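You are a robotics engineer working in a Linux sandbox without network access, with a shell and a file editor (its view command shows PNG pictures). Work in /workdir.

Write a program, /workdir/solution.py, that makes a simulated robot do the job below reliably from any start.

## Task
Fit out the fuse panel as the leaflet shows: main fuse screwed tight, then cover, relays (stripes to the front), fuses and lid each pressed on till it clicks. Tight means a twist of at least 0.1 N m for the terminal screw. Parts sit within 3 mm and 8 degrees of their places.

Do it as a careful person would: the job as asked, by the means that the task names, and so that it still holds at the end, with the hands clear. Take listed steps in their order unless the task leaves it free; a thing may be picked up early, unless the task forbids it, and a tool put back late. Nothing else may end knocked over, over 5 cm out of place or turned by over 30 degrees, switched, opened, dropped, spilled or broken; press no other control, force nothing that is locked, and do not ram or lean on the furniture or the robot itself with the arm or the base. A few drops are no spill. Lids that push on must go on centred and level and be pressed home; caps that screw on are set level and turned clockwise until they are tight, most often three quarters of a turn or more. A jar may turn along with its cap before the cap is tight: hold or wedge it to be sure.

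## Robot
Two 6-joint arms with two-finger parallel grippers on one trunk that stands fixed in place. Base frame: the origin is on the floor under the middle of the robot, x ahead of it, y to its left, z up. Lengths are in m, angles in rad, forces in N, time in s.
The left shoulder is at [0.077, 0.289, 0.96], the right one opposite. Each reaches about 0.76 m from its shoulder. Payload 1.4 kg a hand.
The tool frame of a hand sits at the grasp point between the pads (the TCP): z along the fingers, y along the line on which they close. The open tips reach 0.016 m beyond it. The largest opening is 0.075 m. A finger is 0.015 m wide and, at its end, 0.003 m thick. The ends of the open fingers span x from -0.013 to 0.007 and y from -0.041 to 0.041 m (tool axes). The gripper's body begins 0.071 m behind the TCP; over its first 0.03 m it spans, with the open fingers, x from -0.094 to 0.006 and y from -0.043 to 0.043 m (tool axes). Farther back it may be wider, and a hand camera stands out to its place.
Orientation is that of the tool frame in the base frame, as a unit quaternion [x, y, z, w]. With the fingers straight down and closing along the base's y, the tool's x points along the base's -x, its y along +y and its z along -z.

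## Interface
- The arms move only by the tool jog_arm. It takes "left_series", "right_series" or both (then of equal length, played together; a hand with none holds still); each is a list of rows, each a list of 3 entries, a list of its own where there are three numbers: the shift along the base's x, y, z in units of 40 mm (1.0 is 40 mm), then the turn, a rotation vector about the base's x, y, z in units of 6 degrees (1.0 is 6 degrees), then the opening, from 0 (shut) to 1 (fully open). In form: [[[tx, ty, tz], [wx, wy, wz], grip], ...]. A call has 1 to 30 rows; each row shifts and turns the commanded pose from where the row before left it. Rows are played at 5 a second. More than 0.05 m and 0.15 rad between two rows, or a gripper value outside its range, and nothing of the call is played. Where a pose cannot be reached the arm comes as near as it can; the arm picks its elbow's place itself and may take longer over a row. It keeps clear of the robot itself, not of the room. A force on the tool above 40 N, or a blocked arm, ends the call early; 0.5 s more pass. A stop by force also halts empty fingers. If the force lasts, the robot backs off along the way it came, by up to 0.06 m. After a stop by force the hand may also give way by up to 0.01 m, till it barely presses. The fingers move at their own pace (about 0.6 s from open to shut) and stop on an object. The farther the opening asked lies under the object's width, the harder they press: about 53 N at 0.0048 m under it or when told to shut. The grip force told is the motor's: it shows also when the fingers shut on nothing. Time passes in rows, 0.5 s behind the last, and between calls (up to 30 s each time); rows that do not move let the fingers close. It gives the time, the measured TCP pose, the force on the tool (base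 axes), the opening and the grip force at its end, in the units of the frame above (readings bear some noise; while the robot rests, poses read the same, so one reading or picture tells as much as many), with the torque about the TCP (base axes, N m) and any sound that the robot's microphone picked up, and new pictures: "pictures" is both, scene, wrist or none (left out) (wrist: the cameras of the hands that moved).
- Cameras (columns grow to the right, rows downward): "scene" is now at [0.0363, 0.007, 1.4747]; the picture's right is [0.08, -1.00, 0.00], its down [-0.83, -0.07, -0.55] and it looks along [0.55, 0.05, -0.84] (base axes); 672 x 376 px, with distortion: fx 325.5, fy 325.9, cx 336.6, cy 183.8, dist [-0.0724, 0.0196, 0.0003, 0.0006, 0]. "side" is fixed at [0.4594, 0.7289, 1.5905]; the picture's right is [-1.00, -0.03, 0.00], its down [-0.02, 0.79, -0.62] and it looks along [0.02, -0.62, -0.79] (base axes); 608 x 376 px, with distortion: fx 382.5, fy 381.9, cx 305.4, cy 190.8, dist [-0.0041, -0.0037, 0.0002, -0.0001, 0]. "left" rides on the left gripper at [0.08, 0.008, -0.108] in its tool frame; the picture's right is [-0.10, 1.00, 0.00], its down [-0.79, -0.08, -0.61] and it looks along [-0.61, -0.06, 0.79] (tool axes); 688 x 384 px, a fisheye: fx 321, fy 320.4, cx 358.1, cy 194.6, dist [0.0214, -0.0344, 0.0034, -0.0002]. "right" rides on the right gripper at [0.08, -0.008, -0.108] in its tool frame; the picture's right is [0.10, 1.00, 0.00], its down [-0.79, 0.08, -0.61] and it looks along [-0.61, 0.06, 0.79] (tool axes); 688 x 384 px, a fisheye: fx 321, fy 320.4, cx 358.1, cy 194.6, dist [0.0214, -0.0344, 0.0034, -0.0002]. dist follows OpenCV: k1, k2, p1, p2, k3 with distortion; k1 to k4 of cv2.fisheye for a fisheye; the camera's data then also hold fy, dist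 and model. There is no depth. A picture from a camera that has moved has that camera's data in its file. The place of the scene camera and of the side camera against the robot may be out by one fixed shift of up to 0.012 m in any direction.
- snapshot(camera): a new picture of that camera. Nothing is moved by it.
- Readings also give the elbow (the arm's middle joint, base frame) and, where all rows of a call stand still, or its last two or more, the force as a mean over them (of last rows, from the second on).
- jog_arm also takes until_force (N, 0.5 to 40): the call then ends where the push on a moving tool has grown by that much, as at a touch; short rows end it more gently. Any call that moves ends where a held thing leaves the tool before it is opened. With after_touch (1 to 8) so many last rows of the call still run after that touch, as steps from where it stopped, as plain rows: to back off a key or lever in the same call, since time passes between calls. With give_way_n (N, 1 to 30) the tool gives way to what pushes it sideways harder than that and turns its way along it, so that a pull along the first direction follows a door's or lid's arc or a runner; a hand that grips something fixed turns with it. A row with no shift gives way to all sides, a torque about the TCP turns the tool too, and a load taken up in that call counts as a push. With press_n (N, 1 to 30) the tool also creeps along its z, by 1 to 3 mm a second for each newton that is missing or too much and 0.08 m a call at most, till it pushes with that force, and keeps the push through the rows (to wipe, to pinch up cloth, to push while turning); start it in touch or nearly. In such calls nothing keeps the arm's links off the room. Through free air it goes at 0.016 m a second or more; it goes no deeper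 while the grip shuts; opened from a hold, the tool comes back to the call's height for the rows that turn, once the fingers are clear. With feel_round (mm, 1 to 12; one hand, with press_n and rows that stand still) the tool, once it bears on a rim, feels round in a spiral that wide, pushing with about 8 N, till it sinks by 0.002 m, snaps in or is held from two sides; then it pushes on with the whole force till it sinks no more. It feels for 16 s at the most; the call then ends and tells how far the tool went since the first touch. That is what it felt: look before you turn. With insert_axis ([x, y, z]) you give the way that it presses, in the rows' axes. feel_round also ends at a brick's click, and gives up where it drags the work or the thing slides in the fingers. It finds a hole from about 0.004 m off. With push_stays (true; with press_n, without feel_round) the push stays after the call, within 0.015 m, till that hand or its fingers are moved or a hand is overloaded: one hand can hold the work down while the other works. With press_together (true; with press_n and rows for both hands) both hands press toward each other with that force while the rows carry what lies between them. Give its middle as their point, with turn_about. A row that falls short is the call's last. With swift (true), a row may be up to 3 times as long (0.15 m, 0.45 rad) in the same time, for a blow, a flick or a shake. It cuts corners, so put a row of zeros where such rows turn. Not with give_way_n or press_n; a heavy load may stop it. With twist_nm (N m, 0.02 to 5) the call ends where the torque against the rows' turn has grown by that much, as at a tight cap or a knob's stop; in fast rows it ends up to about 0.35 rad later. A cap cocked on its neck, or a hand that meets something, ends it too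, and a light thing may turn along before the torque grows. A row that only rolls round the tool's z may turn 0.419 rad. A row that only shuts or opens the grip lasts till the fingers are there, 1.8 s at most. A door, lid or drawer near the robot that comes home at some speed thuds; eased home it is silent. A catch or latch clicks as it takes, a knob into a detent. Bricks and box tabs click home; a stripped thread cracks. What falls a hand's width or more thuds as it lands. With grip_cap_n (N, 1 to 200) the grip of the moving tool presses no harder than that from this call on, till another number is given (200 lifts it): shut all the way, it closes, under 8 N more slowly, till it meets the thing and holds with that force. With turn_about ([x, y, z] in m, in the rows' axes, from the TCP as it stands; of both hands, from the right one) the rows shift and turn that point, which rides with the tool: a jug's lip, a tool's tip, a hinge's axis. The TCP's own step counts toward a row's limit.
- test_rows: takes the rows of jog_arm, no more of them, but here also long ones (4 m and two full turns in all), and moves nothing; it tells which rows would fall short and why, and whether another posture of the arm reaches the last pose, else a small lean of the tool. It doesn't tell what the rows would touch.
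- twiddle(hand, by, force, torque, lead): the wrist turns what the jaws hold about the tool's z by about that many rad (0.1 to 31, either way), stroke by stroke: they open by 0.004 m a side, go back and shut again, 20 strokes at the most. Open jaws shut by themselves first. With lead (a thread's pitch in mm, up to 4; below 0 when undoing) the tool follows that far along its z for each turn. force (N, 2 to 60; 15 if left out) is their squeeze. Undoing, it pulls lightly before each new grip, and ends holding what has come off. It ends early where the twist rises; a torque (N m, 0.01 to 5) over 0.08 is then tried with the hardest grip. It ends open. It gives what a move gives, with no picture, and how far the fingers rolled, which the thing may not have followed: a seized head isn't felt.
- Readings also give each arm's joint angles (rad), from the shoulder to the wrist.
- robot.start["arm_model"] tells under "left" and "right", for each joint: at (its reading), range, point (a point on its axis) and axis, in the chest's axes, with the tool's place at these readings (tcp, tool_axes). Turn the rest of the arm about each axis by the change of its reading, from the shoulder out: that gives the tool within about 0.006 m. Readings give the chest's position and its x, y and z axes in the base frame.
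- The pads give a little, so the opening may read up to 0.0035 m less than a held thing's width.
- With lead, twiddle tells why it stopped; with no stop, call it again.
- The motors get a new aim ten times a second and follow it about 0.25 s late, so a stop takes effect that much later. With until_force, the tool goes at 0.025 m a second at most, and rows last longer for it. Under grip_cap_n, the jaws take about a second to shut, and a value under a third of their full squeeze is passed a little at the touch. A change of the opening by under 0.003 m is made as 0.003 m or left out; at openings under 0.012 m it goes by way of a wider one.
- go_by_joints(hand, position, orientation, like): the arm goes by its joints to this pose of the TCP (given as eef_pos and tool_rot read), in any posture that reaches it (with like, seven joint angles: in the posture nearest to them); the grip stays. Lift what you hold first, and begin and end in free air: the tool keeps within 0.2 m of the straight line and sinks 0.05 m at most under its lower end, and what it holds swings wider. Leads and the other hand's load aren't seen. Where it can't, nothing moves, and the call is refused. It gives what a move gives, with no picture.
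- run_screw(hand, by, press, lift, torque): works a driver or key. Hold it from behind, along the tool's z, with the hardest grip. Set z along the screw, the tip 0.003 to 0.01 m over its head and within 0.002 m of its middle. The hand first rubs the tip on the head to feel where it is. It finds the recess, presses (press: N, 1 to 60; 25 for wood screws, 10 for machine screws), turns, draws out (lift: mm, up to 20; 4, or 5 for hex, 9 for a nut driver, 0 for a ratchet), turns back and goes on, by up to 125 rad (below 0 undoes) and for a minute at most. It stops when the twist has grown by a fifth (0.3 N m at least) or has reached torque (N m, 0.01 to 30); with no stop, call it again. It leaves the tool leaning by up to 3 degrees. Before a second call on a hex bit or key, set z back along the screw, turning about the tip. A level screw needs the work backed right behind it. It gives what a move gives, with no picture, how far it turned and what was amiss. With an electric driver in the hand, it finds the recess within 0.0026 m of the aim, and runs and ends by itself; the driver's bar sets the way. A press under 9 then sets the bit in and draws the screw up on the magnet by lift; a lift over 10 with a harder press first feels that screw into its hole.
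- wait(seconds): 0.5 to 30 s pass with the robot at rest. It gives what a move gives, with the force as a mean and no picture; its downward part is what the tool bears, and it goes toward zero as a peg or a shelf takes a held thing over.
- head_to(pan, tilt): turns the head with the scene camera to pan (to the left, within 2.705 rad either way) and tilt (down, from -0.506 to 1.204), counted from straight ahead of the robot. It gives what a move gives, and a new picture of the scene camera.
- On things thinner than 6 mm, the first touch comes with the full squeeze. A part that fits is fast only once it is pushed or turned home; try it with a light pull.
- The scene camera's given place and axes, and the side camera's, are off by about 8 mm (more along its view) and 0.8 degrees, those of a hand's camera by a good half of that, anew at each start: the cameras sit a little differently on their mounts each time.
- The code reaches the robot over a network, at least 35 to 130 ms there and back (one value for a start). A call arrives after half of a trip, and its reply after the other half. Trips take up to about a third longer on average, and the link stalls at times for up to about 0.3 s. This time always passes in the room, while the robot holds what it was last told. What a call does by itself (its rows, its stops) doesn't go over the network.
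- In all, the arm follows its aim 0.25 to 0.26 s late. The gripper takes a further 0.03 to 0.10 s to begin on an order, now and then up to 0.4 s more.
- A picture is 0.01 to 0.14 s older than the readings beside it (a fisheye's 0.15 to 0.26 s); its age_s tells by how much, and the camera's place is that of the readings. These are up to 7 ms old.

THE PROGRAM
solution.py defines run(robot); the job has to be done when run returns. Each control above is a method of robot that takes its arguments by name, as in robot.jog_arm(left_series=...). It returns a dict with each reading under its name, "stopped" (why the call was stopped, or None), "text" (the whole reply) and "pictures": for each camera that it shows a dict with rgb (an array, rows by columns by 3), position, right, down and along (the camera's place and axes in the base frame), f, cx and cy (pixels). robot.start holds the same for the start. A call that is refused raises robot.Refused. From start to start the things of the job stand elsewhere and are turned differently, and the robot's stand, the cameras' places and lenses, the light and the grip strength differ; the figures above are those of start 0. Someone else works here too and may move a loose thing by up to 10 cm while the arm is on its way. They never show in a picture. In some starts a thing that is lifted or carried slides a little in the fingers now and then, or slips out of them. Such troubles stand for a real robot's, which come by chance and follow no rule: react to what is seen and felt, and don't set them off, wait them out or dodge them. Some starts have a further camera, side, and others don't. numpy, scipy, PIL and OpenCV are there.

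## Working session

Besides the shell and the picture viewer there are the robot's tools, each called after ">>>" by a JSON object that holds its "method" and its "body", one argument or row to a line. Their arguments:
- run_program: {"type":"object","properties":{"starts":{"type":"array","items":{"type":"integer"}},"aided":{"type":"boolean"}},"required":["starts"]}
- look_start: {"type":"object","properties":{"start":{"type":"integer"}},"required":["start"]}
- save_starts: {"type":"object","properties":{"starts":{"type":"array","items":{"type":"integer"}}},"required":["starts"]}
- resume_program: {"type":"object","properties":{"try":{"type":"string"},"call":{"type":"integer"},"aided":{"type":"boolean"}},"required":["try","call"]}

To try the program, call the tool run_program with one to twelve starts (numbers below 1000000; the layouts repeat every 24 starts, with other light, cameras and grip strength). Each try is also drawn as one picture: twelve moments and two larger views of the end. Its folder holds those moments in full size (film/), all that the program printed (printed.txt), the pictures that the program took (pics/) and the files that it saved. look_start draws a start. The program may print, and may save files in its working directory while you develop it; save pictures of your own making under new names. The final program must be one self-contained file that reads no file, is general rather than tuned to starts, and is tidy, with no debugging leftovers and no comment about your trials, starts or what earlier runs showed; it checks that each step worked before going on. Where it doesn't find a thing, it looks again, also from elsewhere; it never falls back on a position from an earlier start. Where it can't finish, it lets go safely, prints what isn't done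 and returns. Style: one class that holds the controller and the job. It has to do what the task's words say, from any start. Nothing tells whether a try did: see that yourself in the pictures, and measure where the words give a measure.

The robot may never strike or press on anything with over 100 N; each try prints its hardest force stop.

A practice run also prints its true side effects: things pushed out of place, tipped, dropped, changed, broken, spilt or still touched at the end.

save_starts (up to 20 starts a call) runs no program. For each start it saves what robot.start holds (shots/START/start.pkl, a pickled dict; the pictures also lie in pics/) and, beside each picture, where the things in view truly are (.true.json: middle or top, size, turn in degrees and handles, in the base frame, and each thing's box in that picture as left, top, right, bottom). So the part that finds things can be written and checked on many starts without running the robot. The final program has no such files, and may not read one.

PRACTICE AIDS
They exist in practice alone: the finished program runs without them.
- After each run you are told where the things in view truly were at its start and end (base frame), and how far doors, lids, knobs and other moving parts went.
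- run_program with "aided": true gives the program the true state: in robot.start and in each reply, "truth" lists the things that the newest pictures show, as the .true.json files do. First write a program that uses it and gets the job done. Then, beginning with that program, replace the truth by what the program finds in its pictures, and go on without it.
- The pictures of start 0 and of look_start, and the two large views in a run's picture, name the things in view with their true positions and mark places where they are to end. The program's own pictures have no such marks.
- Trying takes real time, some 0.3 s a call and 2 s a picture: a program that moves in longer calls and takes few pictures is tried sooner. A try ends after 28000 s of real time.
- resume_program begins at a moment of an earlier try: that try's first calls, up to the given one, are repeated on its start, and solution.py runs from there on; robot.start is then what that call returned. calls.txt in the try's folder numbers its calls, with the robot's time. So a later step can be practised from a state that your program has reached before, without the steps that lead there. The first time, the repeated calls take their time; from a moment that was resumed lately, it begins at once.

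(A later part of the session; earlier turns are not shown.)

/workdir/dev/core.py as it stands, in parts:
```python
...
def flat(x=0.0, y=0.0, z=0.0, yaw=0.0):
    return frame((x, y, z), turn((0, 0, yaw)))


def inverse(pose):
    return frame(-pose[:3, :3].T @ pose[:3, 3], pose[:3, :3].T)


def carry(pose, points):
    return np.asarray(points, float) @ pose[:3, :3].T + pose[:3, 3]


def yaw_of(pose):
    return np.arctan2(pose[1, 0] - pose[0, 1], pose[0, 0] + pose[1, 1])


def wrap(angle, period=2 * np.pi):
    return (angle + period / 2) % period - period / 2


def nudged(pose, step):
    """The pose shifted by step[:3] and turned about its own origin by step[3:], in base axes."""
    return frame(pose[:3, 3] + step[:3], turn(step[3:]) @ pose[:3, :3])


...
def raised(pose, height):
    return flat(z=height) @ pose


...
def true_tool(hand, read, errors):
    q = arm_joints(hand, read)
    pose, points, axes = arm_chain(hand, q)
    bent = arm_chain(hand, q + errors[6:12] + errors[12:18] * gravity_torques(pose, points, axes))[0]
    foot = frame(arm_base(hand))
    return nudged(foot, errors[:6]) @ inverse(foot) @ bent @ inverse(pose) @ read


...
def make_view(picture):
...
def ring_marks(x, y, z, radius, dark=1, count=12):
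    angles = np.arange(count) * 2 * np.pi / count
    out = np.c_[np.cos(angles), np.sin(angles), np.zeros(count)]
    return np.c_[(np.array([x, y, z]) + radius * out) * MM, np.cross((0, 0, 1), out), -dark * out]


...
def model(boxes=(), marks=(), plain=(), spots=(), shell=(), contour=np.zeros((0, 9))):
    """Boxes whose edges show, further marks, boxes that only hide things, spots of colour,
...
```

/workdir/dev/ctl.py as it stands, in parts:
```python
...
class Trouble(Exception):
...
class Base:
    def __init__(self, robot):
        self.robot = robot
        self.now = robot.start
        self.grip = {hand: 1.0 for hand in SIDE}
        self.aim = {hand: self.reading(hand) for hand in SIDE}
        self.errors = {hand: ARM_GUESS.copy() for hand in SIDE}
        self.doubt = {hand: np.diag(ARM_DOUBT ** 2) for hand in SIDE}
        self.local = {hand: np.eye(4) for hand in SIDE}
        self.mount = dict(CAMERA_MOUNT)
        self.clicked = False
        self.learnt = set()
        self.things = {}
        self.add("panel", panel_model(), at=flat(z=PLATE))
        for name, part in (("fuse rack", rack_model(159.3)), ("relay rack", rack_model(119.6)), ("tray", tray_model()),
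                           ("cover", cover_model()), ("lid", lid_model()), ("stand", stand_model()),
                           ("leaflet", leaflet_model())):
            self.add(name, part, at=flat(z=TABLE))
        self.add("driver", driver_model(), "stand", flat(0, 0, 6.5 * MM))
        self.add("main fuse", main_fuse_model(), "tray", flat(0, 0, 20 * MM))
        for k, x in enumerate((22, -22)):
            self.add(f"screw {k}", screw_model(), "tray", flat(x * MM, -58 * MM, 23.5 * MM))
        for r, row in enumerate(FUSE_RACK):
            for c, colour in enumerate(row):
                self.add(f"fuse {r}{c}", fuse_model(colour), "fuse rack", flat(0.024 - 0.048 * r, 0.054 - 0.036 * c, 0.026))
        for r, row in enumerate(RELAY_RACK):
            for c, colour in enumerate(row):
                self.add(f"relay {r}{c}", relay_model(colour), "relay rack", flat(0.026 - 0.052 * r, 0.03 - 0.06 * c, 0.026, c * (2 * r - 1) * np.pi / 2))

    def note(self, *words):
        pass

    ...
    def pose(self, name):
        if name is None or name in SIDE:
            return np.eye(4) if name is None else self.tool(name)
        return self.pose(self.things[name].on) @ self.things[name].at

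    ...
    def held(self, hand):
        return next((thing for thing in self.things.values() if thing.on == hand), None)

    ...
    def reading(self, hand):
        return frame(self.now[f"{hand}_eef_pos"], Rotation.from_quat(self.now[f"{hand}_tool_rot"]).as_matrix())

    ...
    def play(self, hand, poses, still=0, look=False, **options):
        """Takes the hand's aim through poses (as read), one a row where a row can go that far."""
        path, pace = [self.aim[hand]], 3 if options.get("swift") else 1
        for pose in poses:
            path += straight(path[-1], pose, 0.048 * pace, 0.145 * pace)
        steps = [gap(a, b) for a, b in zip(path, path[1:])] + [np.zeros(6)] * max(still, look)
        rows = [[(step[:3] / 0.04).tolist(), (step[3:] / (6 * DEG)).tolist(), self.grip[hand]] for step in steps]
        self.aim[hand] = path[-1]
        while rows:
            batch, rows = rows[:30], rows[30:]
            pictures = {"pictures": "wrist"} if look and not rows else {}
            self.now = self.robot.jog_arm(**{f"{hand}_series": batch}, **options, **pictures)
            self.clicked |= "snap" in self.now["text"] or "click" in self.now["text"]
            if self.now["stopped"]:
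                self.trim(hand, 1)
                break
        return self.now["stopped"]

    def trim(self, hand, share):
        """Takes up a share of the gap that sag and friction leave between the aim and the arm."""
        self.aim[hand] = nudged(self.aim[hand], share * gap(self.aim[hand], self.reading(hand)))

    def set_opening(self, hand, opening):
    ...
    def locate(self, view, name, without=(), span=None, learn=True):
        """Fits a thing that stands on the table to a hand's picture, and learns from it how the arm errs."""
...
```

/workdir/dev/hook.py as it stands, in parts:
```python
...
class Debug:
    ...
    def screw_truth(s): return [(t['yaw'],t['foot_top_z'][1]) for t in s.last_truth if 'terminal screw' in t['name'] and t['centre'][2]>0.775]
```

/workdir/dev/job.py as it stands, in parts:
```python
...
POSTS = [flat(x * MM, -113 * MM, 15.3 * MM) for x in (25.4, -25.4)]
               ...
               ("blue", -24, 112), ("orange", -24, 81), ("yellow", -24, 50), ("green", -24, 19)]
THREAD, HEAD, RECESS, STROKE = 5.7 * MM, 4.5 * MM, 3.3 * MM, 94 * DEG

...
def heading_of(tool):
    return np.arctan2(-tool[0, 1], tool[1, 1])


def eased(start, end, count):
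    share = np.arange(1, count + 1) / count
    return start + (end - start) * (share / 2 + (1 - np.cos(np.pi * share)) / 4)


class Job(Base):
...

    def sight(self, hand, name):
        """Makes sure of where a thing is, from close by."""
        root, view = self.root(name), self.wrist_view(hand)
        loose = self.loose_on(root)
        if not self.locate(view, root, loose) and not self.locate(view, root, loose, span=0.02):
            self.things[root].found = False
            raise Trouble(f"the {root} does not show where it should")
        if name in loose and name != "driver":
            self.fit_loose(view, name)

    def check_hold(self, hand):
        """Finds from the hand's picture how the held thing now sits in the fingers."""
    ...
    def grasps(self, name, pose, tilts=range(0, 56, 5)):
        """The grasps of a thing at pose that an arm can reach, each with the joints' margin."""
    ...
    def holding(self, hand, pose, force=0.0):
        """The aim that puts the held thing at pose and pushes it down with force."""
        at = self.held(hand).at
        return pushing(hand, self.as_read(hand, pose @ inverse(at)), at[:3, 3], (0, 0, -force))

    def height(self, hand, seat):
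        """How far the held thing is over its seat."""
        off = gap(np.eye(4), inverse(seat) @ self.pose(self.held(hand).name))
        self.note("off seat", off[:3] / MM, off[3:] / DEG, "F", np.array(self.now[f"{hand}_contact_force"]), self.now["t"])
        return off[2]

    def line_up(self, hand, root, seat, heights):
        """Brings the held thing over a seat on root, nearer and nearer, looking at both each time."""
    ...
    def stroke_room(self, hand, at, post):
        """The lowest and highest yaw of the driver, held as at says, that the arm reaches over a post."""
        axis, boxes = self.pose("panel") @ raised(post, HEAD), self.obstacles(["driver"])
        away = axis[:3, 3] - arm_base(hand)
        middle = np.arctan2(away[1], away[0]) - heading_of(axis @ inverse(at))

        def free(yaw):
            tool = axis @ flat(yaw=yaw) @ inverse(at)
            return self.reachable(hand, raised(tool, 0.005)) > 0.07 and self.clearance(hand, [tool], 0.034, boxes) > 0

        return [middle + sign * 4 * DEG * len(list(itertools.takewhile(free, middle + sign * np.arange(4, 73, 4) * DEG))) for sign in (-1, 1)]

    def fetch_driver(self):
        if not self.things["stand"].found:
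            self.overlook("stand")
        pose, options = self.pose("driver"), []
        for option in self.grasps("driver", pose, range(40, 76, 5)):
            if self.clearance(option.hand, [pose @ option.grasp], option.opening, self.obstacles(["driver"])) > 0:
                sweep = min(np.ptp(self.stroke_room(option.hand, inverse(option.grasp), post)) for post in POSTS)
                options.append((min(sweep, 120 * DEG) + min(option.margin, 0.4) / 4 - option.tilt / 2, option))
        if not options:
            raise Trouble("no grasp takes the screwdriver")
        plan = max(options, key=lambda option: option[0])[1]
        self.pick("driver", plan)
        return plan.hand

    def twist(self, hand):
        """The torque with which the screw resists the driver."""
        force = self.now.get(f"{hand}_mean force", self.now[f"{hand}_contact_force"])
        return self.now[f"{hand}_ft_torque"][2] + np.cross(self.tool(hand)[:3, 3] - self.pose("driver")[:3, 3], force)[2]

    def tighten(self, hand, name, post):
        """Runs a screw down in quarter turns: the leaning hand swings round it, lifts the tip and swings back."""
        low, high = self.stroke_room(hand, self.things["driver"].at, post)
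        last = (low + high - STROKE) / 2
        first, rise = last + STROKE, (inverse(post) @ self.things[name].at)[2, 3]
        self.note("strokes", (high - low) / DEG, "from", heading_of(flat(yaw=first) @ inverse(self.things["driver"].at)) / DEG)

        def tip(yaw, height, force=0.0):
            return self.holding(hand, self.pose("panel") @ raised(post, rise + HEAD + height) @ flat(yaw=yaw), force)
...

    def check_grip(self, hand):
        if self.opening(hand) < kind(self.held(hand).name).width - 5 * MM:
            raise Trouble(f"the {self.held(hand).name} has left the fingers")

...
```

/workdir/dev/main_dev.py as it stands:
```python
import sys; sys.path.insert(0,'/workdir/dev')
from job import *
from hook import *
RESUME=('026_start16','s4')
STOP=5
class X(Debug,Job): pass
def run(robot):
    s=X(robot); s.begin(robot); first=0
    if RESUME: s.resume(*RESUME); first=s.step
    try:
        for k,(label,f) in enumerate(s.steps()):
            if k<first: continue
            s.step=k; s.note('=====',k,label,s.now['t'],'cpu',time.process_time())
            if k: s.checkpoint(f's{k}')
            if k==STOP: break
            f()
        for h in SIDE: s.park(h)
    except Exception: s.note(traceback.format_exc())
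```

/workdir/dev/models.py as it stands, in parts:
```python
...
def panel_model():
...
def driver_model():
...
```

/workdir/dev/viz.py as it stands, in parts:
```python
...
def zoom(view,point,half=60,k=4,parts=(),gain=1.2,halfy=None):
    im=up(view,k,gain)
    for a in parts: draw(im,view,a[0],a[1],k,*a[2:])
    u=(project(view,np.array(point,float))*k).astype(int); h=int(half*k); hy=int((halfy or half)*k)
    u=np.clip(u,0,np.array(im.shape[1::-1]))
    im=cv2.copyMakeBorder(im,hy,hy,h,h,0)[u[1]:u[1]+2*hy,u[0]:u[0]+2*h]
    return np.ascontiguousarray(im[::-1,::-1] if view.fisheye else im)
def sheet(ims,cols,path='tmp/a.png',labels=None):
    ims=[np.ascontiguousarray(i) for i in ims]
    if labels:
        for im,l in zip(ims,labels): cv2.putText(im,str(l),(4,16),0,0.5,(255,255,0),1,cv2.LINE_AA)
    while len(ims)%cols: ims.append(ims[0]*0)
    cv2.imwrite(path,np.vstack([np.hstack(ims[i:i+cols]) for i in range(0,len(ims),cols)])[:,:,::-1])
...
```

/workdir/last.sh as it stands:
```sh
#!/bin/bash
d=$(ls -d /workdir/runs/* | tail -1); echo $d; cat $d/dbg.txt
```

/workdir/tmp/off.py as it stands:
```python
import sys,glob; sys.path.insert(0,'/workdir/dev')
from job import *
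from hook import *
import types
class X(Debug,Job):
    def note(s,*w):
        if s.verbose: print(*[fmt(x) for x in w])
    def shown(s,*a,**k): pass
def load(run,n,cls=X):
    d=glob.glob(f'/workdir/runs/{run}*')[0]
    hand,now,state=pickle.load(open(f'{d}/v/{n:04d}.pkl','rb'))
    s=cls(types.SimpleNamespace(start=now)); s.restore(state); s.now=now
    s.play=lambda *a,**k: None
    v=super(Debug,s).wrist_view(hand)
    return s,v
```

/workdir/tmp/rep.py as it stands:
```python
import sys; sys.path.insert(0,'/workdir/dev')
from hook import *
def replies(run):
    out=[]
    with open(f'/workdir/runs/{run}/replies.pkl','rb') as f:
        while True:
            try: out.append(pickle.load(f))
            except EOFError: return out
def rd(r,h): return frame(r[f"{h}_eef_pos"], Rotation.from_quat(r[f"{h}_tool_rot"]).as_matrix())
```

>>> {"method": "resume_program", "body": {
  "try": "029_start16",
  "call": 53,
  "aided": true
}}

```text
start 16: the program ran to its end; ended at 182 s after 35 calls; force stops 0; side effects: fuse driver is still touched; picture: runs/030_start16/film.png
truly, at the start (base frame, m): main fuse middle [0.581, -0.187, 0.763], turned -81.0 degrees; green fuse middle [0.44, 0.332, 0.771], turned -91.0 degrees; yellow fuse middle [0.393, 0.369, 0.771], turned -91.0 degrees; red fuse middle [0.391, 0.261, 0.771], turned -91.0 degrees; orange fuse middle [0.439, 0.296, 0.771], turned -91.0 degrees; blue fuse middle [0.392, 0.333, 0.771], turned -91.0 degrees; orange fuse middle [0.441, 0.368, 0.771], turned -91.0 degrees; yellow fuse middle [0.439, 0.26, 0.771], turned -91.0 degrees; green fuse middle [0.391, 0.297, 0.771], turned -91.0 degrees; blue relay middle [0.372, -0.259, 0.773], turned -172.0 degrees; white relay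 middle [0.312, -0.206, 0.773], turned -82.0 degrees; white relay middle [0.363, -0.199, 0.773], turned -82.0 degrees; brown relay middle [0.32, -0.266, 0.773], turned 8.0 degrees; terminal screw middle [0.611, -0.241, 0.76], turned -81.0 degrees; terminal cover middle [0.571, -0.374, 0.755], turned 52.0 degrees; fuse panel lid middle [0.555, 0.327, 0.772], turned -95.0 degrees
truly, at the end (base frame, m): main fuse middle [0.465, -0.103, 0.787], turned -91.0 degrees; green fuse middle [0.44, 0.332, 0.771], turned -91.0 degrees; yellow fuse middle [0.393, 0.369, 0.771], turned -91.0 degrees; red fuse middle [0.391, 0.261, 0.771], turned -91.0 degrees; orange fuse middle [0.439, 0.296, 0.771], turned -91.0 degrees; blue fuse middle [0.392, 0.333, 0.771], turned -91.0 degrees; orange fuse middle [0.441, 0.368, 0.771], turned -91.0 degrees; yellow fuse middle [0.439, 0.26, 0.771], turned -91.0 degrees; green fuse middle [0.391, 0.297, 0.771], turned -91.0 degrees; blue relay middle [0.372, -0.259, 0.773], turned -172.0 degrees; white relay middle [0.312, -0.206, 0.773], turned -82.0 degrees; white relay middle [0.363, -0.199, 0.773], turned -82.0 degrees; brown relay middle [0.32, -0.266, 0.773], turned 8.0 degrees; terminal screw middle [0.439, -0.103, 0.788], turned -98.0 degrees; terminal screw middle [0.49, -0.103, 0.786], turned -16.0 degrees; terminal cover middle [0.571, -0.374, 0.755], turned 52.0 degrees
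```

```bash
cd /workdir && ./last.sh | grep -v 'locate panel'
```

```text
/workdir/runs/030_start16
[53] fit driver 0.60 92 [-3.20 -1.03 -0.90] [-0.54  2.55  0.02]
[53] travel room 71.69 lift 0
[56] fit driver 0.66 101 [ 0.10 -0.09 -0.05] [-0.10 -0.07 -0.01]
[56] off seat [ 0.19 -0.56  8.51] [-0.24  0.18 -0.05] F [-3.40 -0.20 -0.70] 128.20
[56] CHECKPOINT over call 56 t 128.20 real 33.13
[57] fit driver 0.68 101 [ 0.09 -0.04  0.03] [-0.16 -0.07  0.01]
[58]    << snapshot None  taken
[58]    referee 0.46 perp [ 1.77  0.87 -1.58] along right ray 2.57
[58] node stray [-0.84 -2.35 -1.89] [-0.12  0.23  0.31] of which unread [ 0.47 -1.07 -0.34] off [ 2.56  0.32 -1.86] [-0.31 -0.28  0.32] tilt 37.70 [(-98.0, 0.796), (-146.0, 0.795)]
[59] fit driver 0.66 98 [ 0.02 -0.04  0.04] [-0.06 -0.02 -0.01]
[60]    << snapshot None  taken
[60]    referee 0.47 perp [ 1.87  0.74 -1.11] along right ray 2.25
[60] node stray [-0.60 -0.72  0.29] [-0.26  0.22  0.02] of which unread [ 1.06 -0.68  0.47] off [-0.78 -1.48  2.21] [ 0.07 -0.07 -0.30] tilt 37.72 [(-98.0, 0.796), (-146.0, 0.795)]
[61] fit driver 0.61 91 [-0.17  0.06  0.01] [ 0.05  0.15 -0.00]
[62]    << snapshot None  taken
[62]    referee 0.51 perp [ 2.11  0.72 -0.86] along right ray 2.73
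[62] node stray [-0.47 -0.77 -0.74] [-0.30  0.37  0.42] of which unread [ 0.71 -0.54 -0.32] off [-0.31  0.06 -1.02] [0.13 0.02 0.39] tilt 37.57 [(-98.0, 0.796), (-146.0, 0.795)]
[63] fit driver 0.72 105 [ 0.17 -0.01 -0.11] [-0.08 -0.13  0.00]
[64]    << snapshot None  taken
[64]    referee 0.50 perp [ 1.48  0.86 -1.72] along right ray 2.55
[64] hover stray [-1.14 -1.42  0.32] [-0.31  0.08  0.05] of which unread [-0.36  0.39 -0.01] off [-1.43 -0.69  3.34] [ 0.16 -0.32 -0.47] tilt 37.70 [(-98.0, 0.796), (-146.0, 0.795)]
[65] fit driver 0.63 92 [ 0.03 -0.01  0.06] [-0.04 -0.02 -0.01]
[66]    << snapshot None  taken
[66]    referee 0.53 perp [ 1.60  0.77 -1.30] along right ray 2.13
[66] hover stray [-0.70 -0.95  0.48] [-0.28 -0.12 -0.11] of which unread [-0.20  0.31  0.11] off [-0.55  0.29  0.23] [ 0.15  0.06 -0.18] tilt 37.72 [(-98.0, 0.796), (-146.0, 0.795)]
[67] fit driver 0.65 96 [ 0.11  0.02 -0.01] [ 0.06 -0.06 -0.02]
[68]    << snapshot None  taken
[68]    referee 0.59 perp [ 1.68  0.77 -1.29] along right ray 2.14
[68] stroke 0 stray [-1.04 -1.20  1.12] [-0.31  0.00 -0.38] of which unread [-0.02 -0.36 -0.02] off [ 0.45 -0.25  0.88] [-0.06 -0.12 -0.29] tilt 37.77 [(-98.0, 0.796), (159.0, 0.795)]
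[69] fit driver 0.59 87 [ 0.19 -0.03 -0.01] [ 0.02 -0.15 -0.01]
[70]    << snapshot None  taken
[70]    referee 0.51 perp [ 1.94  0.77 -1.10] along right ray 2.03
[70] stroke 1 stray [-0.78 -0.67  0.34] [-0.18  0.02  0.01] of which unread [-0.29  0.34  0.05] off [-0.40  0.08 -0.54] [-0.03 -0.02  0.38] tilt 37.92 [(-98.0, 0.796), (70.0, 0.795)]
[71] fit driver 0.62 91 [ 0.19  0.09 -0.04] [ 0.02 -0.13 -0.00]
[72]    << snapshot None  taken
[72]    referee 0.53 perp [ 2.06  0.83 -1.19] along right ray 2.19
[72]  down stray [0.88 0.80 3.95] [ 0.35 -0.57 -0.01] of which unread [ 0.44 -0.33  0.33] off [ 0.69  0.07 -1.04] [ 0.19  0.00 -0.13] tilt 38.05 [(-98.0, 0.796), (69.0, 0.795)]
[72]  t 151.10 tip [  27.83 -103.35   84.40] F [1.10 0.30 4.60] M [-0.12  0.03  0.01] open 33.40 52.80
[73] fit driver 0.66 95 [-0.07 -0.05  0.00] [-0.00  0.06 -0.01]
[74]    << snapshot None  taken
[74]    referee 0.44 perp [2.67 0.52 0.10] along right ray 2.53
[74]  turned stray [ 2.97 -0.54  3.33] [-0.29 -0.43  0.30] of which unread [ 0.72 -0.08  0.12] off [ 0.16 -0.03 -1.57] [ 0.01 -0.04  0.01] tilt 38.00 [(-98.0, 0.796), (-21.0, 0.795)]
[74]  t 154.00 tip [  34.42 -116.66   84.04] F [-2.90 -0.90  3.70] M [-0.01  0.02  0.03] open 33.40 53.20
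[75] fit driver 0.64 94 [ 0.11 -0.01 -0.03] [-0.04 -0.09  0.00]
[76]    << snapshot None  taken
[76]    referee 0.51 perp [ 2.26  0.76 -0.89] along right ray 1.93
[76] stroke 2 stray [-2.11 -0.63 -0.26] [-0.32 -0.09 -0.22] of which unread [-0.41 -0.23 -0.04] off [ 0.45 -1.31 -0.38] [ 0.10 -0.19 -0.22] tilt 38.09 [(-98.0, 0.796), (-21.0, 0.795)]
[77] fit driver 0.66 98 [ 0.41  0.11 -0.03] [ 0.17 -0.30 -0.01]
[78]    << snapshot None  taken
[78]    referee 0.58 perp [ 2.25  0.78 -0.92] along right ray 1.96
[78] stroke 3 stray [-1.82 -0.26  0.08] [-0.32  0.10 -0.18] of which unread [-0.30  0.07 -0.08] off [-0.04  0.29  0.56] [-0.01 -0.35  0.03] tilt 38.38 [(-98.0, 0.796), (-108.0, 0.794)]
[79] fit driver 0.58 86 [-0.04 -0.01 -0.08] [-0.02  0.02 -0.00]
[80]    << snapshot None  taken
[80]    referee 0.53 perp [ 2.37  0.73 -0.70] along right ray 1.76
[80] stroke 4 stray [-1.97 -0.98  0.34] [-0.53  0.13 -0.10] of which unread [-0.09  0.11 -0.06] off [0.69 0.05 0.44] [ 0.00 -0.18  0.07] tilt 38.36 [(-98.0, 0.796), (164.0, 0.794)]
[81] fit driver 0.62 91 [ 0.07  0.07 -0.06] [ 0.06 -0.05 -0.01]
[82]    << snapshot None  taken
[82]    referee 0.50 perp [ 2.47  0.84 -0.94] along right ray 2.08
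[82]  down stray [-0.19  0.75  3.87] [ 0.26 -0.33  0.10] of which unread [ 0.75 -1.25  0.42] off [ 0.34  0.11 -1.20] [0.04 0.29 0.07] tilt 38.41 [(-98.0, 0.796), (164.0, 0.794)]
[82]  t 170.40 tip [  27.75 -102.34   83.70] F [ 0.30 -1.50  5.50] M [-0.11  0.04 -0.03] open 33.40 52.90
[83] fit driver 0.64 93 [-0.00 -0.03  0.08] [-0.05 -0.00  0.01]
[84]    << snapshot None  taken
[84]    referee 0.45 perp [ 3.05  0.73 -0.29] along right ray 3.27
[84]  turned stray [ 2.65 -0.53  3.38] [-0.43 -0.71 -0.06] of which unread [ 1.04 -0.84  0.03] off [ 0.46  0.09 -1.48] [ 0.03  0.29 -0.34] tilt 38.41 [(-98.0, 0.796), (73.0, 0.794)]
[84]  t 173.30 tip [  33.57 -115.88   83.70] F [-0.90 -1.70  2.10] M [0.01 0.03 0.06] open 33.40 52.60
[85] fit driver 0.66 97 [ 0.11  0.03 -0.05] [-0.04 -0.08  0.01]
[86]    << snapshot None  taken
[86]    referee 0.59 perp [ 2.13  0.73 -0.86] along right ray 1.87
[86] stroke 5 stray [-1.54  0.58  1.57] [-0.19  0.07 -0.23] of which unread [-0.16  0.06  0.21] off [-1.51  0.01  1.43] [-0.06  0.27 -0.12] tilt 38.49 [(-98.0, 0.796), (73.0, 0.794)]
[87] fit driver 0.64 95 [ 0.05 -0.02 -0.12] [ 0.05 -0.03 -0.01]
[88]    << snapshot None  taken
[88]    referee 0.54 perp [ 2.21  0.61 -0.43] along right ray 1.39
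[88] stroke 6 stray [-1.50 -0.67  0.68] [-0.54 -0.10 -0.20] of which unread [ 0.15 -0.68  0.12] off [ 1.23  0.36 -0.76] [ 0.31 -0.32  0.02] tilt 38.52 [(-98.0, 0.796), (-16.0, 0.794)]
```

```bash
cd /workdir/tmp && cat > t1.py <<'EOF'
from off import *
ims=[];L=[]
M=model(marks=[ring_marks(0,0,2.7,5.2,0,24)])
for n,rise in ((66,5.5),(72,5),(74,4.8),(84,4.1)):
    pic,ref,P,Pan=pickle.load(open(f'../runs/030_start16/v/ref{n:04d}.pkl','rb'))
    v=make_view(pic); v.pose=ref
    S=Pan@raised(POSTS[0],rise*MM)
    ims.append(zoom(v,carry(S,(0,0,.01)),21,10,[(M,S),(driver_model(),P,(255,255,0)),(panel_model(),Pan,(255,0,255))],gain=1.3,halfy=24)); L.append(n)
for n,rise in ((65,5.5),(71,5),(73,4.8),(83,4.1)):
    s,v=load('030',n); s.verbose=False; s.locate(v,'panel',learn=False); s.wrist_view=lambda h:v; s.check_hold('right')
    S=s.pose('panel')@raised(POSTS[0],rise*MM)
    ims.append(zoom(v,carry(S,(0,0,.01)),30,7,[(M,S),(driver_model(),s.pose('driver'),(255,255,0)),(panel_model(),s.pose('panel'),(255,0,255))],gain=1.3,halfy=34.3)); L.append(n)
ims=[i[:480,:420] for i in ims]
sheet(ims,4,'a.png',L)
EOF
python t1.py
```

```text
(no output)
```

View /workdir/tmp/a.png

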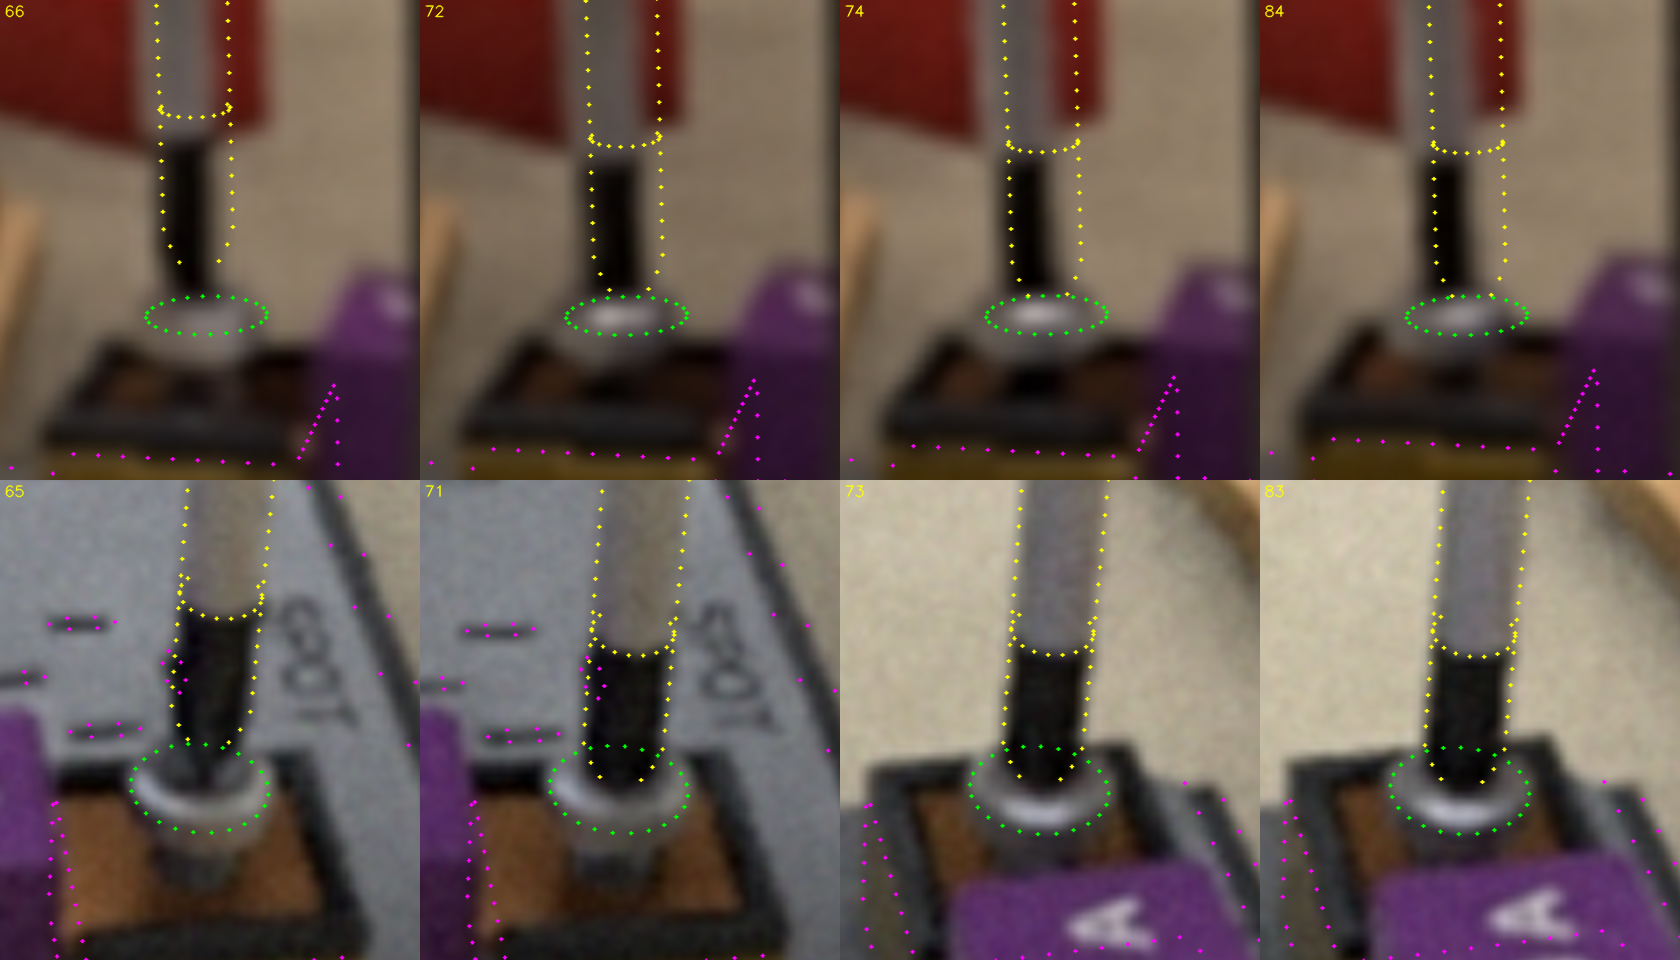

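```bash
cd /workdir/tmp && cat > t3.py <<'EOF'
from rep import *
st=pickle.load(open('../shots/16/start.pkl','rb'))
cmd={h:rd(st,h) for h in SIDE}
R=[r for r in replies('026_start16') if r[0]<=46]+[r for r in replies('029_start16') if r[0]<=58]
for n,k,kw,r in R:
    for h in SIDE:
        if f'{h}_series' in kw:
            for t,w,g in kw[f'{h}_series']: cmd[h]=nudged(cmd[h],np.r_[np.array(t)*0.04,np.array(w)*6*DEG])
            if h=='right' and n%2==0 or n>52: g=gap(cmd[h],rd(r,h)); print(n,g[:3]/MM,g[3:]/DEG,np.array(r[h+'_contact_force']),np.array(r[h+'_eef_pos']))
EOF
python t3.py; grep -h "<<" ../runs/0*/dbg.txt | grep -v snapshot | cut -c1-260 | sort | uniq | head -30
```

```text
4 [ 0.49 -1.33  0.80] [-0.28  0.02 -0.12] [ 0.10 -0.90  0.20] [ 0.25 -0.47  0.97]
8 [-0.52 -1.43 -0.37] [-0.07 -0.14 -0.41] [1.80 1.60 0.00] [ 0.46 -0.04  0.85]
10 [-0.91 -1.56 -1.87] [-0.12 -0.17 -0.46] [ 1.50  1.40 -0.20] [ 0.47 -0.02  0.82]
12 [-0.44  0.13 -1.65] [-0.32  0.01 -0.19] [-0.50  0.10 -1.20] [ 0.57 -0.19  0.89]
14 [-0.90 -0.13  1.64] [ 0.08 -0.09  0.06] [-0.90  0.20  0.40] [ 0.58 -0.19  0.79]
16 [-0.77  0.32 -0.26] [ 0.01 -0.04 -0.01] [1.00 0.70 1.00] [ 0.58 -0.19  0.77]
18 [-0.66 -1.02 -1.68] [0.21 0.38 0.34] [ 0.10  0.10 -0.30] [ 0.46 -0.11  0.82]
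20 [0.27 0.08 1.45] [ 0.07 -0.12 -0.09] [0.40 0.20 7.10] [ 0.46 -0.11  0.79]
22 [ 0.37 -0.22  1.45] [ 0.07  0.10 -0.10] [-0.40 -0.10  3.80] [ 0.46 -0.11  0.79]
24 [-0.04 -0.55 -1.50] [-0.05  0.22 -0.12] [-1.70 -1.30  0.30] [ 0.46 -0.11  0.81]
26 [-0.64 -2.24 -0.51] [-0.30 -0.05 -0.06] [-0.40  0.00  0.70] [ 0.61 -0.24  0.78]
28 [ 0.42 -1.78  1.32] [-0.23 -0.20  0.04] [ 0.80 -0.30  1.40] [ 0.61 -0.24  0.77]
30 [-0.70 -1.69  1.16] [0.03 0.22 0.15] [-1.20 -0.80  0.30] [ 0.49 -0.11  0.83]
32 [ 0.13 -0.03  0.59] [-0.11  0.29  0.19] [-3.80 -1.50  1.80] [ 0.49 -0.11  0.80]
34 [ 1.64 -0.63  0.90] [-0.33 -0.12 -0.17] [-2.50 -1.60  0.10] [ 0.49 -0.11  0.80]
36 [ 0.78 -1.06  0.83] [-0.37 -0.12 -0.47] [0.40 0.10 0.70] [ 0.57 -0.25  0.80]
38 [ 0.30 -0.46 -0.15] [-0.32 -0.02 -0.24] [ 3.40  0.90 -0.40] [ 0.57 -0.25  0.77]
40 [ 0.59 -0.10 -2.38] [-0.45  0.10 -0.27] [-1.00  0.20 -1.10] [ 0.57 -0.25  0.78]
42 [-1.01 -0.59  0.41] [0.15 0.06 0.04] [-0.20  0.60  0.90] [ 0.44 -0.11  0.81]
44 [-0.05  1.08 -0.49] [0.63 0.40 0.20] [-0.90 -0.40 -0.40] [ 0.44 -0.11  0.80]
46 [ 0.67  0.49 -1.55] [0.17 0.07 0.02] [ 1.10  1.20 -1.20] [ 0.44 -0.11  0.81]
48 [-0.05  0.83 -0.43] [ 0.14  0.09 -0.04] [1.20 1.00 0.10] [ 0.40 -0.40  0.88]
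50 [ 0.43 -0.02 -0.48] [0.11 0.16 0.05] [0.00 0.10 0.90] [ 0.40 -0.40  0.82]
52 [-0.03  0.08 -1.53] [0.11 0.19 0.05] [ 0.40  0.00 -1.90] [ 0.40 -0.40  0.85]
53 [-1.04 -1.52 -0.64] [-0.40  0.30 -0.28] [-1.10 -0.40 -0.70] [ 0.49 -0.11  0.88]
54 [-1.02 -1.19 -0.41] [-0.28  0.07 -0.09] [2.30 0.00 0.00] [ 0.49 -0.10  0.87]
55 [ 0.79 -0.57  4.37] [ 0.45 -0.26 -0.15] [-1.00 -1.50 10.70] [ 0.49 -0.10  0.86]
56 [1.59 2.23 5.97] [ 0.82 -0.57 -0.15] [-0.20 -1.10  9.60] [ 0.49 -0.10  0.86]
57 [ 0.70 -0.07  4.32] [ 0.65 -0.65 -0.36] [-0.40 -1.80  7.40] [ 0.49 -0.10  0.86]
58 [0.80 0.33 3.37] [ 0.49 -0.45 -0.38] [-2.80 -1.10  6.20] [ 0.49 -0.10  0.86]
[116]    << jog_arm 196.60 stopped in row 10 (right hand): the held thing left the tool; the commanded pose is now the measured one stopped in row 10 (right hand): the held thing left the tool; the commanded pose is now the measured one
[123]    << jog_arm 159.50  heard: snap
[139]    << jog_arm 242.30 stopped in row 2 (right hand): the held thing left the tool; the commanded pose is now the measured one stopped in row 2 (right hand): the held thing left the tool; the commanded pose is now the measured one
[162]    << jog_arm 203.70  heard: snap
[186]    << jog_arm 230.60 stopped in row 9 (left hand): the arm was blocked; the commanded pose is now the measured one stops so far: 1 | stopped in row 9 (left hand): the arm was blocked; the commanded pose is now the measured one
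```

```bash
cd /workdir && grep -l "left the tool" runs/*/dbg.txt runs/*/printed.txt; for f in $(grep -l "left the tool" runs/*/dbg.txt); do grep -B4 -A2 "left the tool" $f | cut -c1-200; done; cat > tmp/t4.py <<'EOF'
from rep import *
for n in range(12):
    L=pickle.load(open(f'../runs/008_start{n}/log.pkl','rb'))
    print(n,len(L),list(L[1].keys())[:8] if n==0 else '')
EOF
cd tmp; python t4.py | head -3; sed -n 1,70p ../runs/008_start0/solution.py
```

```text
runs/018_start16/dbg.txt
[112] locate panel 0.66 379 [-0.83  0.77  0.15] [0.20 0.21 0.09]
[113] 2 t 188.20 open 9.50 twist 0.0060 F [-2.00 -1.40  4.40] c [ 1.61 -0.31  3.16] [(0.783, 142.0)]
[114] 3 shut t 191.20 open 9.10 twist 0.0210 F [-2.50 -1.60  9.50] c [-0.87  1.38  2.66] [(0.783, 141.0)]
[115] 3 t 193.40 open 9.10 twist 0.0260 F [1.30 1.70 8.10] c [ 1.62 -0.65  3.99] [(0.783, 41.0)]
[116]    << jog_arm 196.60 stopped in row 10 (right hand): the held thing left the tool; the commanded pose is now the measured one stopped in row 10 (right hand): the held thing left the tool; the co
[116] 4 shut t 196.60 open 0.00 twist 0.0110 F [-0.30  0.20  2.60] c [6.06 4.90 2.94] [(0.783, 43.0)]
[117] 4 t 198.80 open 0.00 twist 0.0060 F [-0.40 -1.10  0.80] c [7.96 2.57 4.40] [(0.783, 43.0)]
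--
[135] 9 -40 t 236.10 open 9.10 twist 0.0050 F [-2.80 -2.00  3.00] c [-0.10  0.80  3.17] [(0.782, -67.0)]
[136] 9 -50 t 237.10 open 9.10 twist 0.0980 F [-2.20 -0.50  3.00] c [0.57 0.74 3.10] [(0.782, -71.0)]
[137] 10 shut t 240.10 open 9.10 twist -0.0700 F [-1.70 -0.90  2.10] c [0.14 1.41 3.06] [(0.782, -71.0)]
[138] 10 40 t 241.10 open 8.70 twist 0.12 F [ 0.80 -0.90  4.50] c [0.27 1.81 2.87] [(0.782, -74.0)]
[139]    << jog_arm 242.30 stopped in row 2 (right hand): the held thing left the tool; the commanded pose is now the measured one stopped in row 2 (right hand): the held thing left the tool; the comm
[139] 10 30 t 242.30 open 0.00 twist 0.0300 F [-0.10 -0.10  3.40] c [2.69 0.95 4.33] [(0.782, -76.0)]
[142] locate panel 0.76 449 [-1.15  1.09  0.49] [0.09 0.17 0.14]
0 3 ['stopped', 'text', 't', 'left_eef_pos', 'left_tool_rot', 'left_contact_force', 'left_mean force', 'left_ft_torque']
1 3 
2 3 
import sys; sys.path.insert(0,'/workdir/dev')
from arm import *
def run(robot):
    c=Ctl(robot)
    park={'left':([0.25,0.47,0.97],DOWN),'right':([0.25,-0.47,0.97],DOWN)}
    try:
        for h in park: c.jmove(h,*park[h],pic='wrist',tag='fing')
        r=robot.head_to(pan=0.0,tilt=0.95); c.r=r; c.rep('left','scene')
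    finally: c.save()
```

```bash
cd /workdir && python - <<'EOF'
p='dev/ctl.py'; s=open(p).read()
s=s.replace('''            if self.now["stopped"]:
                self.trim(hand, 1)
                break''','''            if self.now["stopped"]:
                self.aim[hand] = nudged(self.reading(hand), self.sag[hand])
                break''')
s=s.replace('''        self.aim[hand] = nudged(self.aim[hand], share * gap(self.aim[hand], self.reading(hand)))
''','''        change = share * gap(self.aim[hand], self.reading(hand))
        self.aim[hand], self.sag[hand] = nudged(self.aim[hand], change), self.sag[hand] + change
''')
s=s.replace('''        self.errors = {hand''','''        self.sag = {hand: np.zeros(6) for hand in SIDE}
        self.errors = {hand''')
open(p,'w').write(s)
p='dev/job.py'; s=open(p).read()
s=s.replace('''    def sight(self, hand, name):''','''    def sight(self, hand, name, learn=True):''')
s=s.replace("if not self.locate(view, root, loose) and not self.locate(view, root, loose, span=0.02):","if not any(self.locate(view, root, loose, span, learn) for span in (None, 0.02)):")
a=s.index('    def tighten('); b=s.index('    def check_grip(')
s=s[:a]+'''    def stray(self, hand):
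        """By how much the held thing truly lies off the place where the hand's aim should have put it."""
        thing = self.held(hand)
        self.sight(hand, "panel", learn=False)
        self.check_hold(hand)
        truly, self.local[hand] = self.pose(thing.name), np.eye(4)
        return gap(true_tool(hand, self.aim[hand], self.errors[hand]) @ thing.at, truly)

    def tighten(self, hand, name, post):
        """Runs a screw down in quarter turns: the leaning hand swings round it, lifts the tip and swings back."""
        low, high = self.stroke_room(hand, self.things["driver"].at, post)
        last, middle, first = yaws = (low + high) / 2 + np.array([-0.5, 0, 0.5]) * STROKE
        rise = (inverse(post) @ self.things[name].at)[2, 3]
        self.note("strokes", (high - low) / DEG, "from", heading_of(flat(yaw=first) @ inverse(self.things["driver"].at)) / DEG)

        def tip(yaw, height, force=0.0):
            stray = np.array([np.interp(yaw, yaws, column) for column in strays.T])
            spot = self.pose("panel") @ raised(post, rise + HEAD + height * MM) @ flat(yaw=yaw)
            return self.holding(hand, nudged(spot, -stray), force)

        def back(yaw):
            return [tip(y, 4.5) for y in (yaw, *eased(yaw, first, 7))] + [tip(first, 3), tip(first, 1.5)]

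        self.line_up(hand, "panel", raised(post, rise + HEAD) @ flat(yaw=first), (0.018, 0.008))
        self.trim(hand, 0.5)
        strays = np.tile(self.stray(hand), (3, 1))
        for k in (1, 0):
            self.play(hand, [tip(yaw, 5) for yaw in eased(yaws[k + 1], yaws[k], 6)], look=True)
            strays[:k + 1] = self.stray(hand)
        self.play(hand, back(last), look=True, swift=True)
        for stroke in range(50):
            for attempt in range(3):
                error = self.stray(hand) - strays[2]
                self.note("hover", stroke, error[:3] / MM, "tilt", np.arccos(-self.things["driver"].at[2, 2]) / DEG, self.screw_truth())
                strays[2] += 0.6 * error
                if np.linalg.norm(error[:2]) < 2 * MM and abs(error[2]) < 2.5 * MM:
                    break
                self.play(hand, back(first - 15 * DEG)[::3], look=True, swift=True)
            firm = rise < 0.4 * MM
            force, rows = (4.5, 13) if firm else (2.5, 9)
            turning = [tip(first, -1), tip(first, -2.2, 2)] + [tip(yaw, -2.5, force) for yaw in eased(first, last, rows)]
            rise = max(rise - 0.23 * MM, 0)
            if self.play(hand, turning + back(last), look=True, swift=True, twist_nm=0.13):
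                self.check_grip(hand)
                yaw = middle + wrap(yaw_of(inverse(self.pose("panel")) @ self.pose("driver")) - middle)
                self.note("stopped at", (first - yaw) / DEG, "twist", self.twist(hand), self.screw_truth())
                for yaw in yaw - np.array([3, 8, 13]) * DEG:
                    self.play(hand, [tip(yaw, -2.5, 5)], 2)
                    self.note("twist", self.twist(hand), self.height(hand, self.pose("panel") @ raised(post, HEAD)), self.screw_truth())
                    if self.twist(hand) > 0.22:
                        self.play(hand, [tip(yaw + 1 * DEG, height) for height in (-2, 3, 9, 15)])
                        self.note("lifted", self.screw_truth())
                        self.things[name].at = post
                        return
                self.play(hand, back(yaw), look=True, swift=True)
        raise Trouble(f"the {name} does not get tight")

'''+s[b:]
s=s.replace("self.grasps(\"driver\", pose, range(40, 76, 5))","self.grasps(\"driver\", pose, range(30, 71, 5))")
s=s.replace("options.append((min(sweep, 120 * DEG) + min(option.margin, 0.4) / 4 - option.tilt / 2, option))","options.append((4 * min(sweep, 104 * DEG) + min(sweep, 120 * DEG) / 2 + min(option.margin, 0.4) / 2 - option.tilt, option))")
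s=s.replace("THREAD, HEAD, RECESS, STROKE = 5.7 * MM, 4.5 * MM, 3.3 * MM, 94 * DEG","THREAD, HEAD, STROKE = 5.7 * MM, 4.5 * MM, 94 * DEG")
s=s.replace("np.arange(4, 73, 4) * DEG))) for sign","np.arange(4, 65, 4) * DEG))) for sign")
open(p,'w').write(s)
EOF
cp dev/main_dev.py solution.py
```

```text
(no output)
```

>>> {"method": "resume_program", "body": {
  "try": "026_start16",
  "call": 46,
  "aided": true
}}

```text
start 16: the program ran to its end; ended at 480 s after 84 calls; force stops 1, the hardest at 42 N; side effects: none; picture: runs/031_start16/film.png
truly, at the start (base frame, m): main fuse middle [0.581, -0.187, 0.763], turned -81.0 degrees; green fuse middle [0.44, 0.332, 0.771], turned -91.0 degrees; yellow fuse middle [0.393, 0.369, 0.771], turned -91.0 degrees; red fuse middle [0.391, 0.261, 0.771], turned -91.0 degrees; orange fuse middle [0.439, 0.296, 0.771], turned -91.0 degrees; blue fuse middle [0.392, 0.333, 0.771], turned -91.0 degrees; orange fuse middle [0.441, 0.368, 0.771], turned -91.0 degrees; yellow fuse middle [0.439, 0.26, 0.771], turned -91.0 degrees; green fuse middle [0.391, 0.297, 0.771], turned -91.0 degrees; blue relay middle [0.372, -0.259, 0.773], turned -172.0 degrees; white relay middle [0.312, -0.206, 0.773], turned -82.0 degrees; white relay middle [0.363, -0.199, 0.773], turned -82.0 degrees; brown relay middle [0.32, -0.266, 0.773], turned 8.0 degrees; terminal screw middle [0.611, -0.241, 0.76], turned -81.0 degrees; terminal cover middle [0.571, -0.374, 0.755], turned 52.0 degrees; fuse panel lid middle [0.555, 0.327, 0.772], turned -95.0 degrees
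truly, at the end (base frame, m): main fuse middle [0.465, -0.103, 0.787], turned -91.0 degrees; green fuse middle [0.44, 0.332, 0.771], turned -91.0 degrees; yellow fuse middle [0.393, 0.369, 0.771], turned -91.0 degrees; red fuse middle [0.391, 0.261, 0.771], turned -91.0 degrees; orange fuse middle [0.439, 0.296, 0.771], turned -91.0 degrees; blue fuse middle [0.392, 0.333, 0.771], turned -91.0 degrees; orange fuse middle [0.441, 0.368, 0.771], turned -91.0 degrees; yellow fuse middle [0.439, 0.26, 0.771], turned -91.0 degrees; green fuse middle [0.391, 0.297, 0.771], turned -91.0 degrees; blue relay middle [0.372, -0.259, 0.773], turned -172.0 degrees; white relay middle [0.312, -0.206, 0.773], turned -82.0 degrees; white relay middle [0.363, -0.199, 0.773], turned -82.0 degrees; brown relay middle [0.32, -0.266, 0.773], turned 8.0 degrees; terminal screw middle [0.439, -0.103, 0.782], turned 121.0 degrees; terminal screw middle [0.491, -0.103, 0.782], turned -107.0 degrees; terminal cover middle [0.571, -0.374, 0.755], turned 52.0 degrees
```

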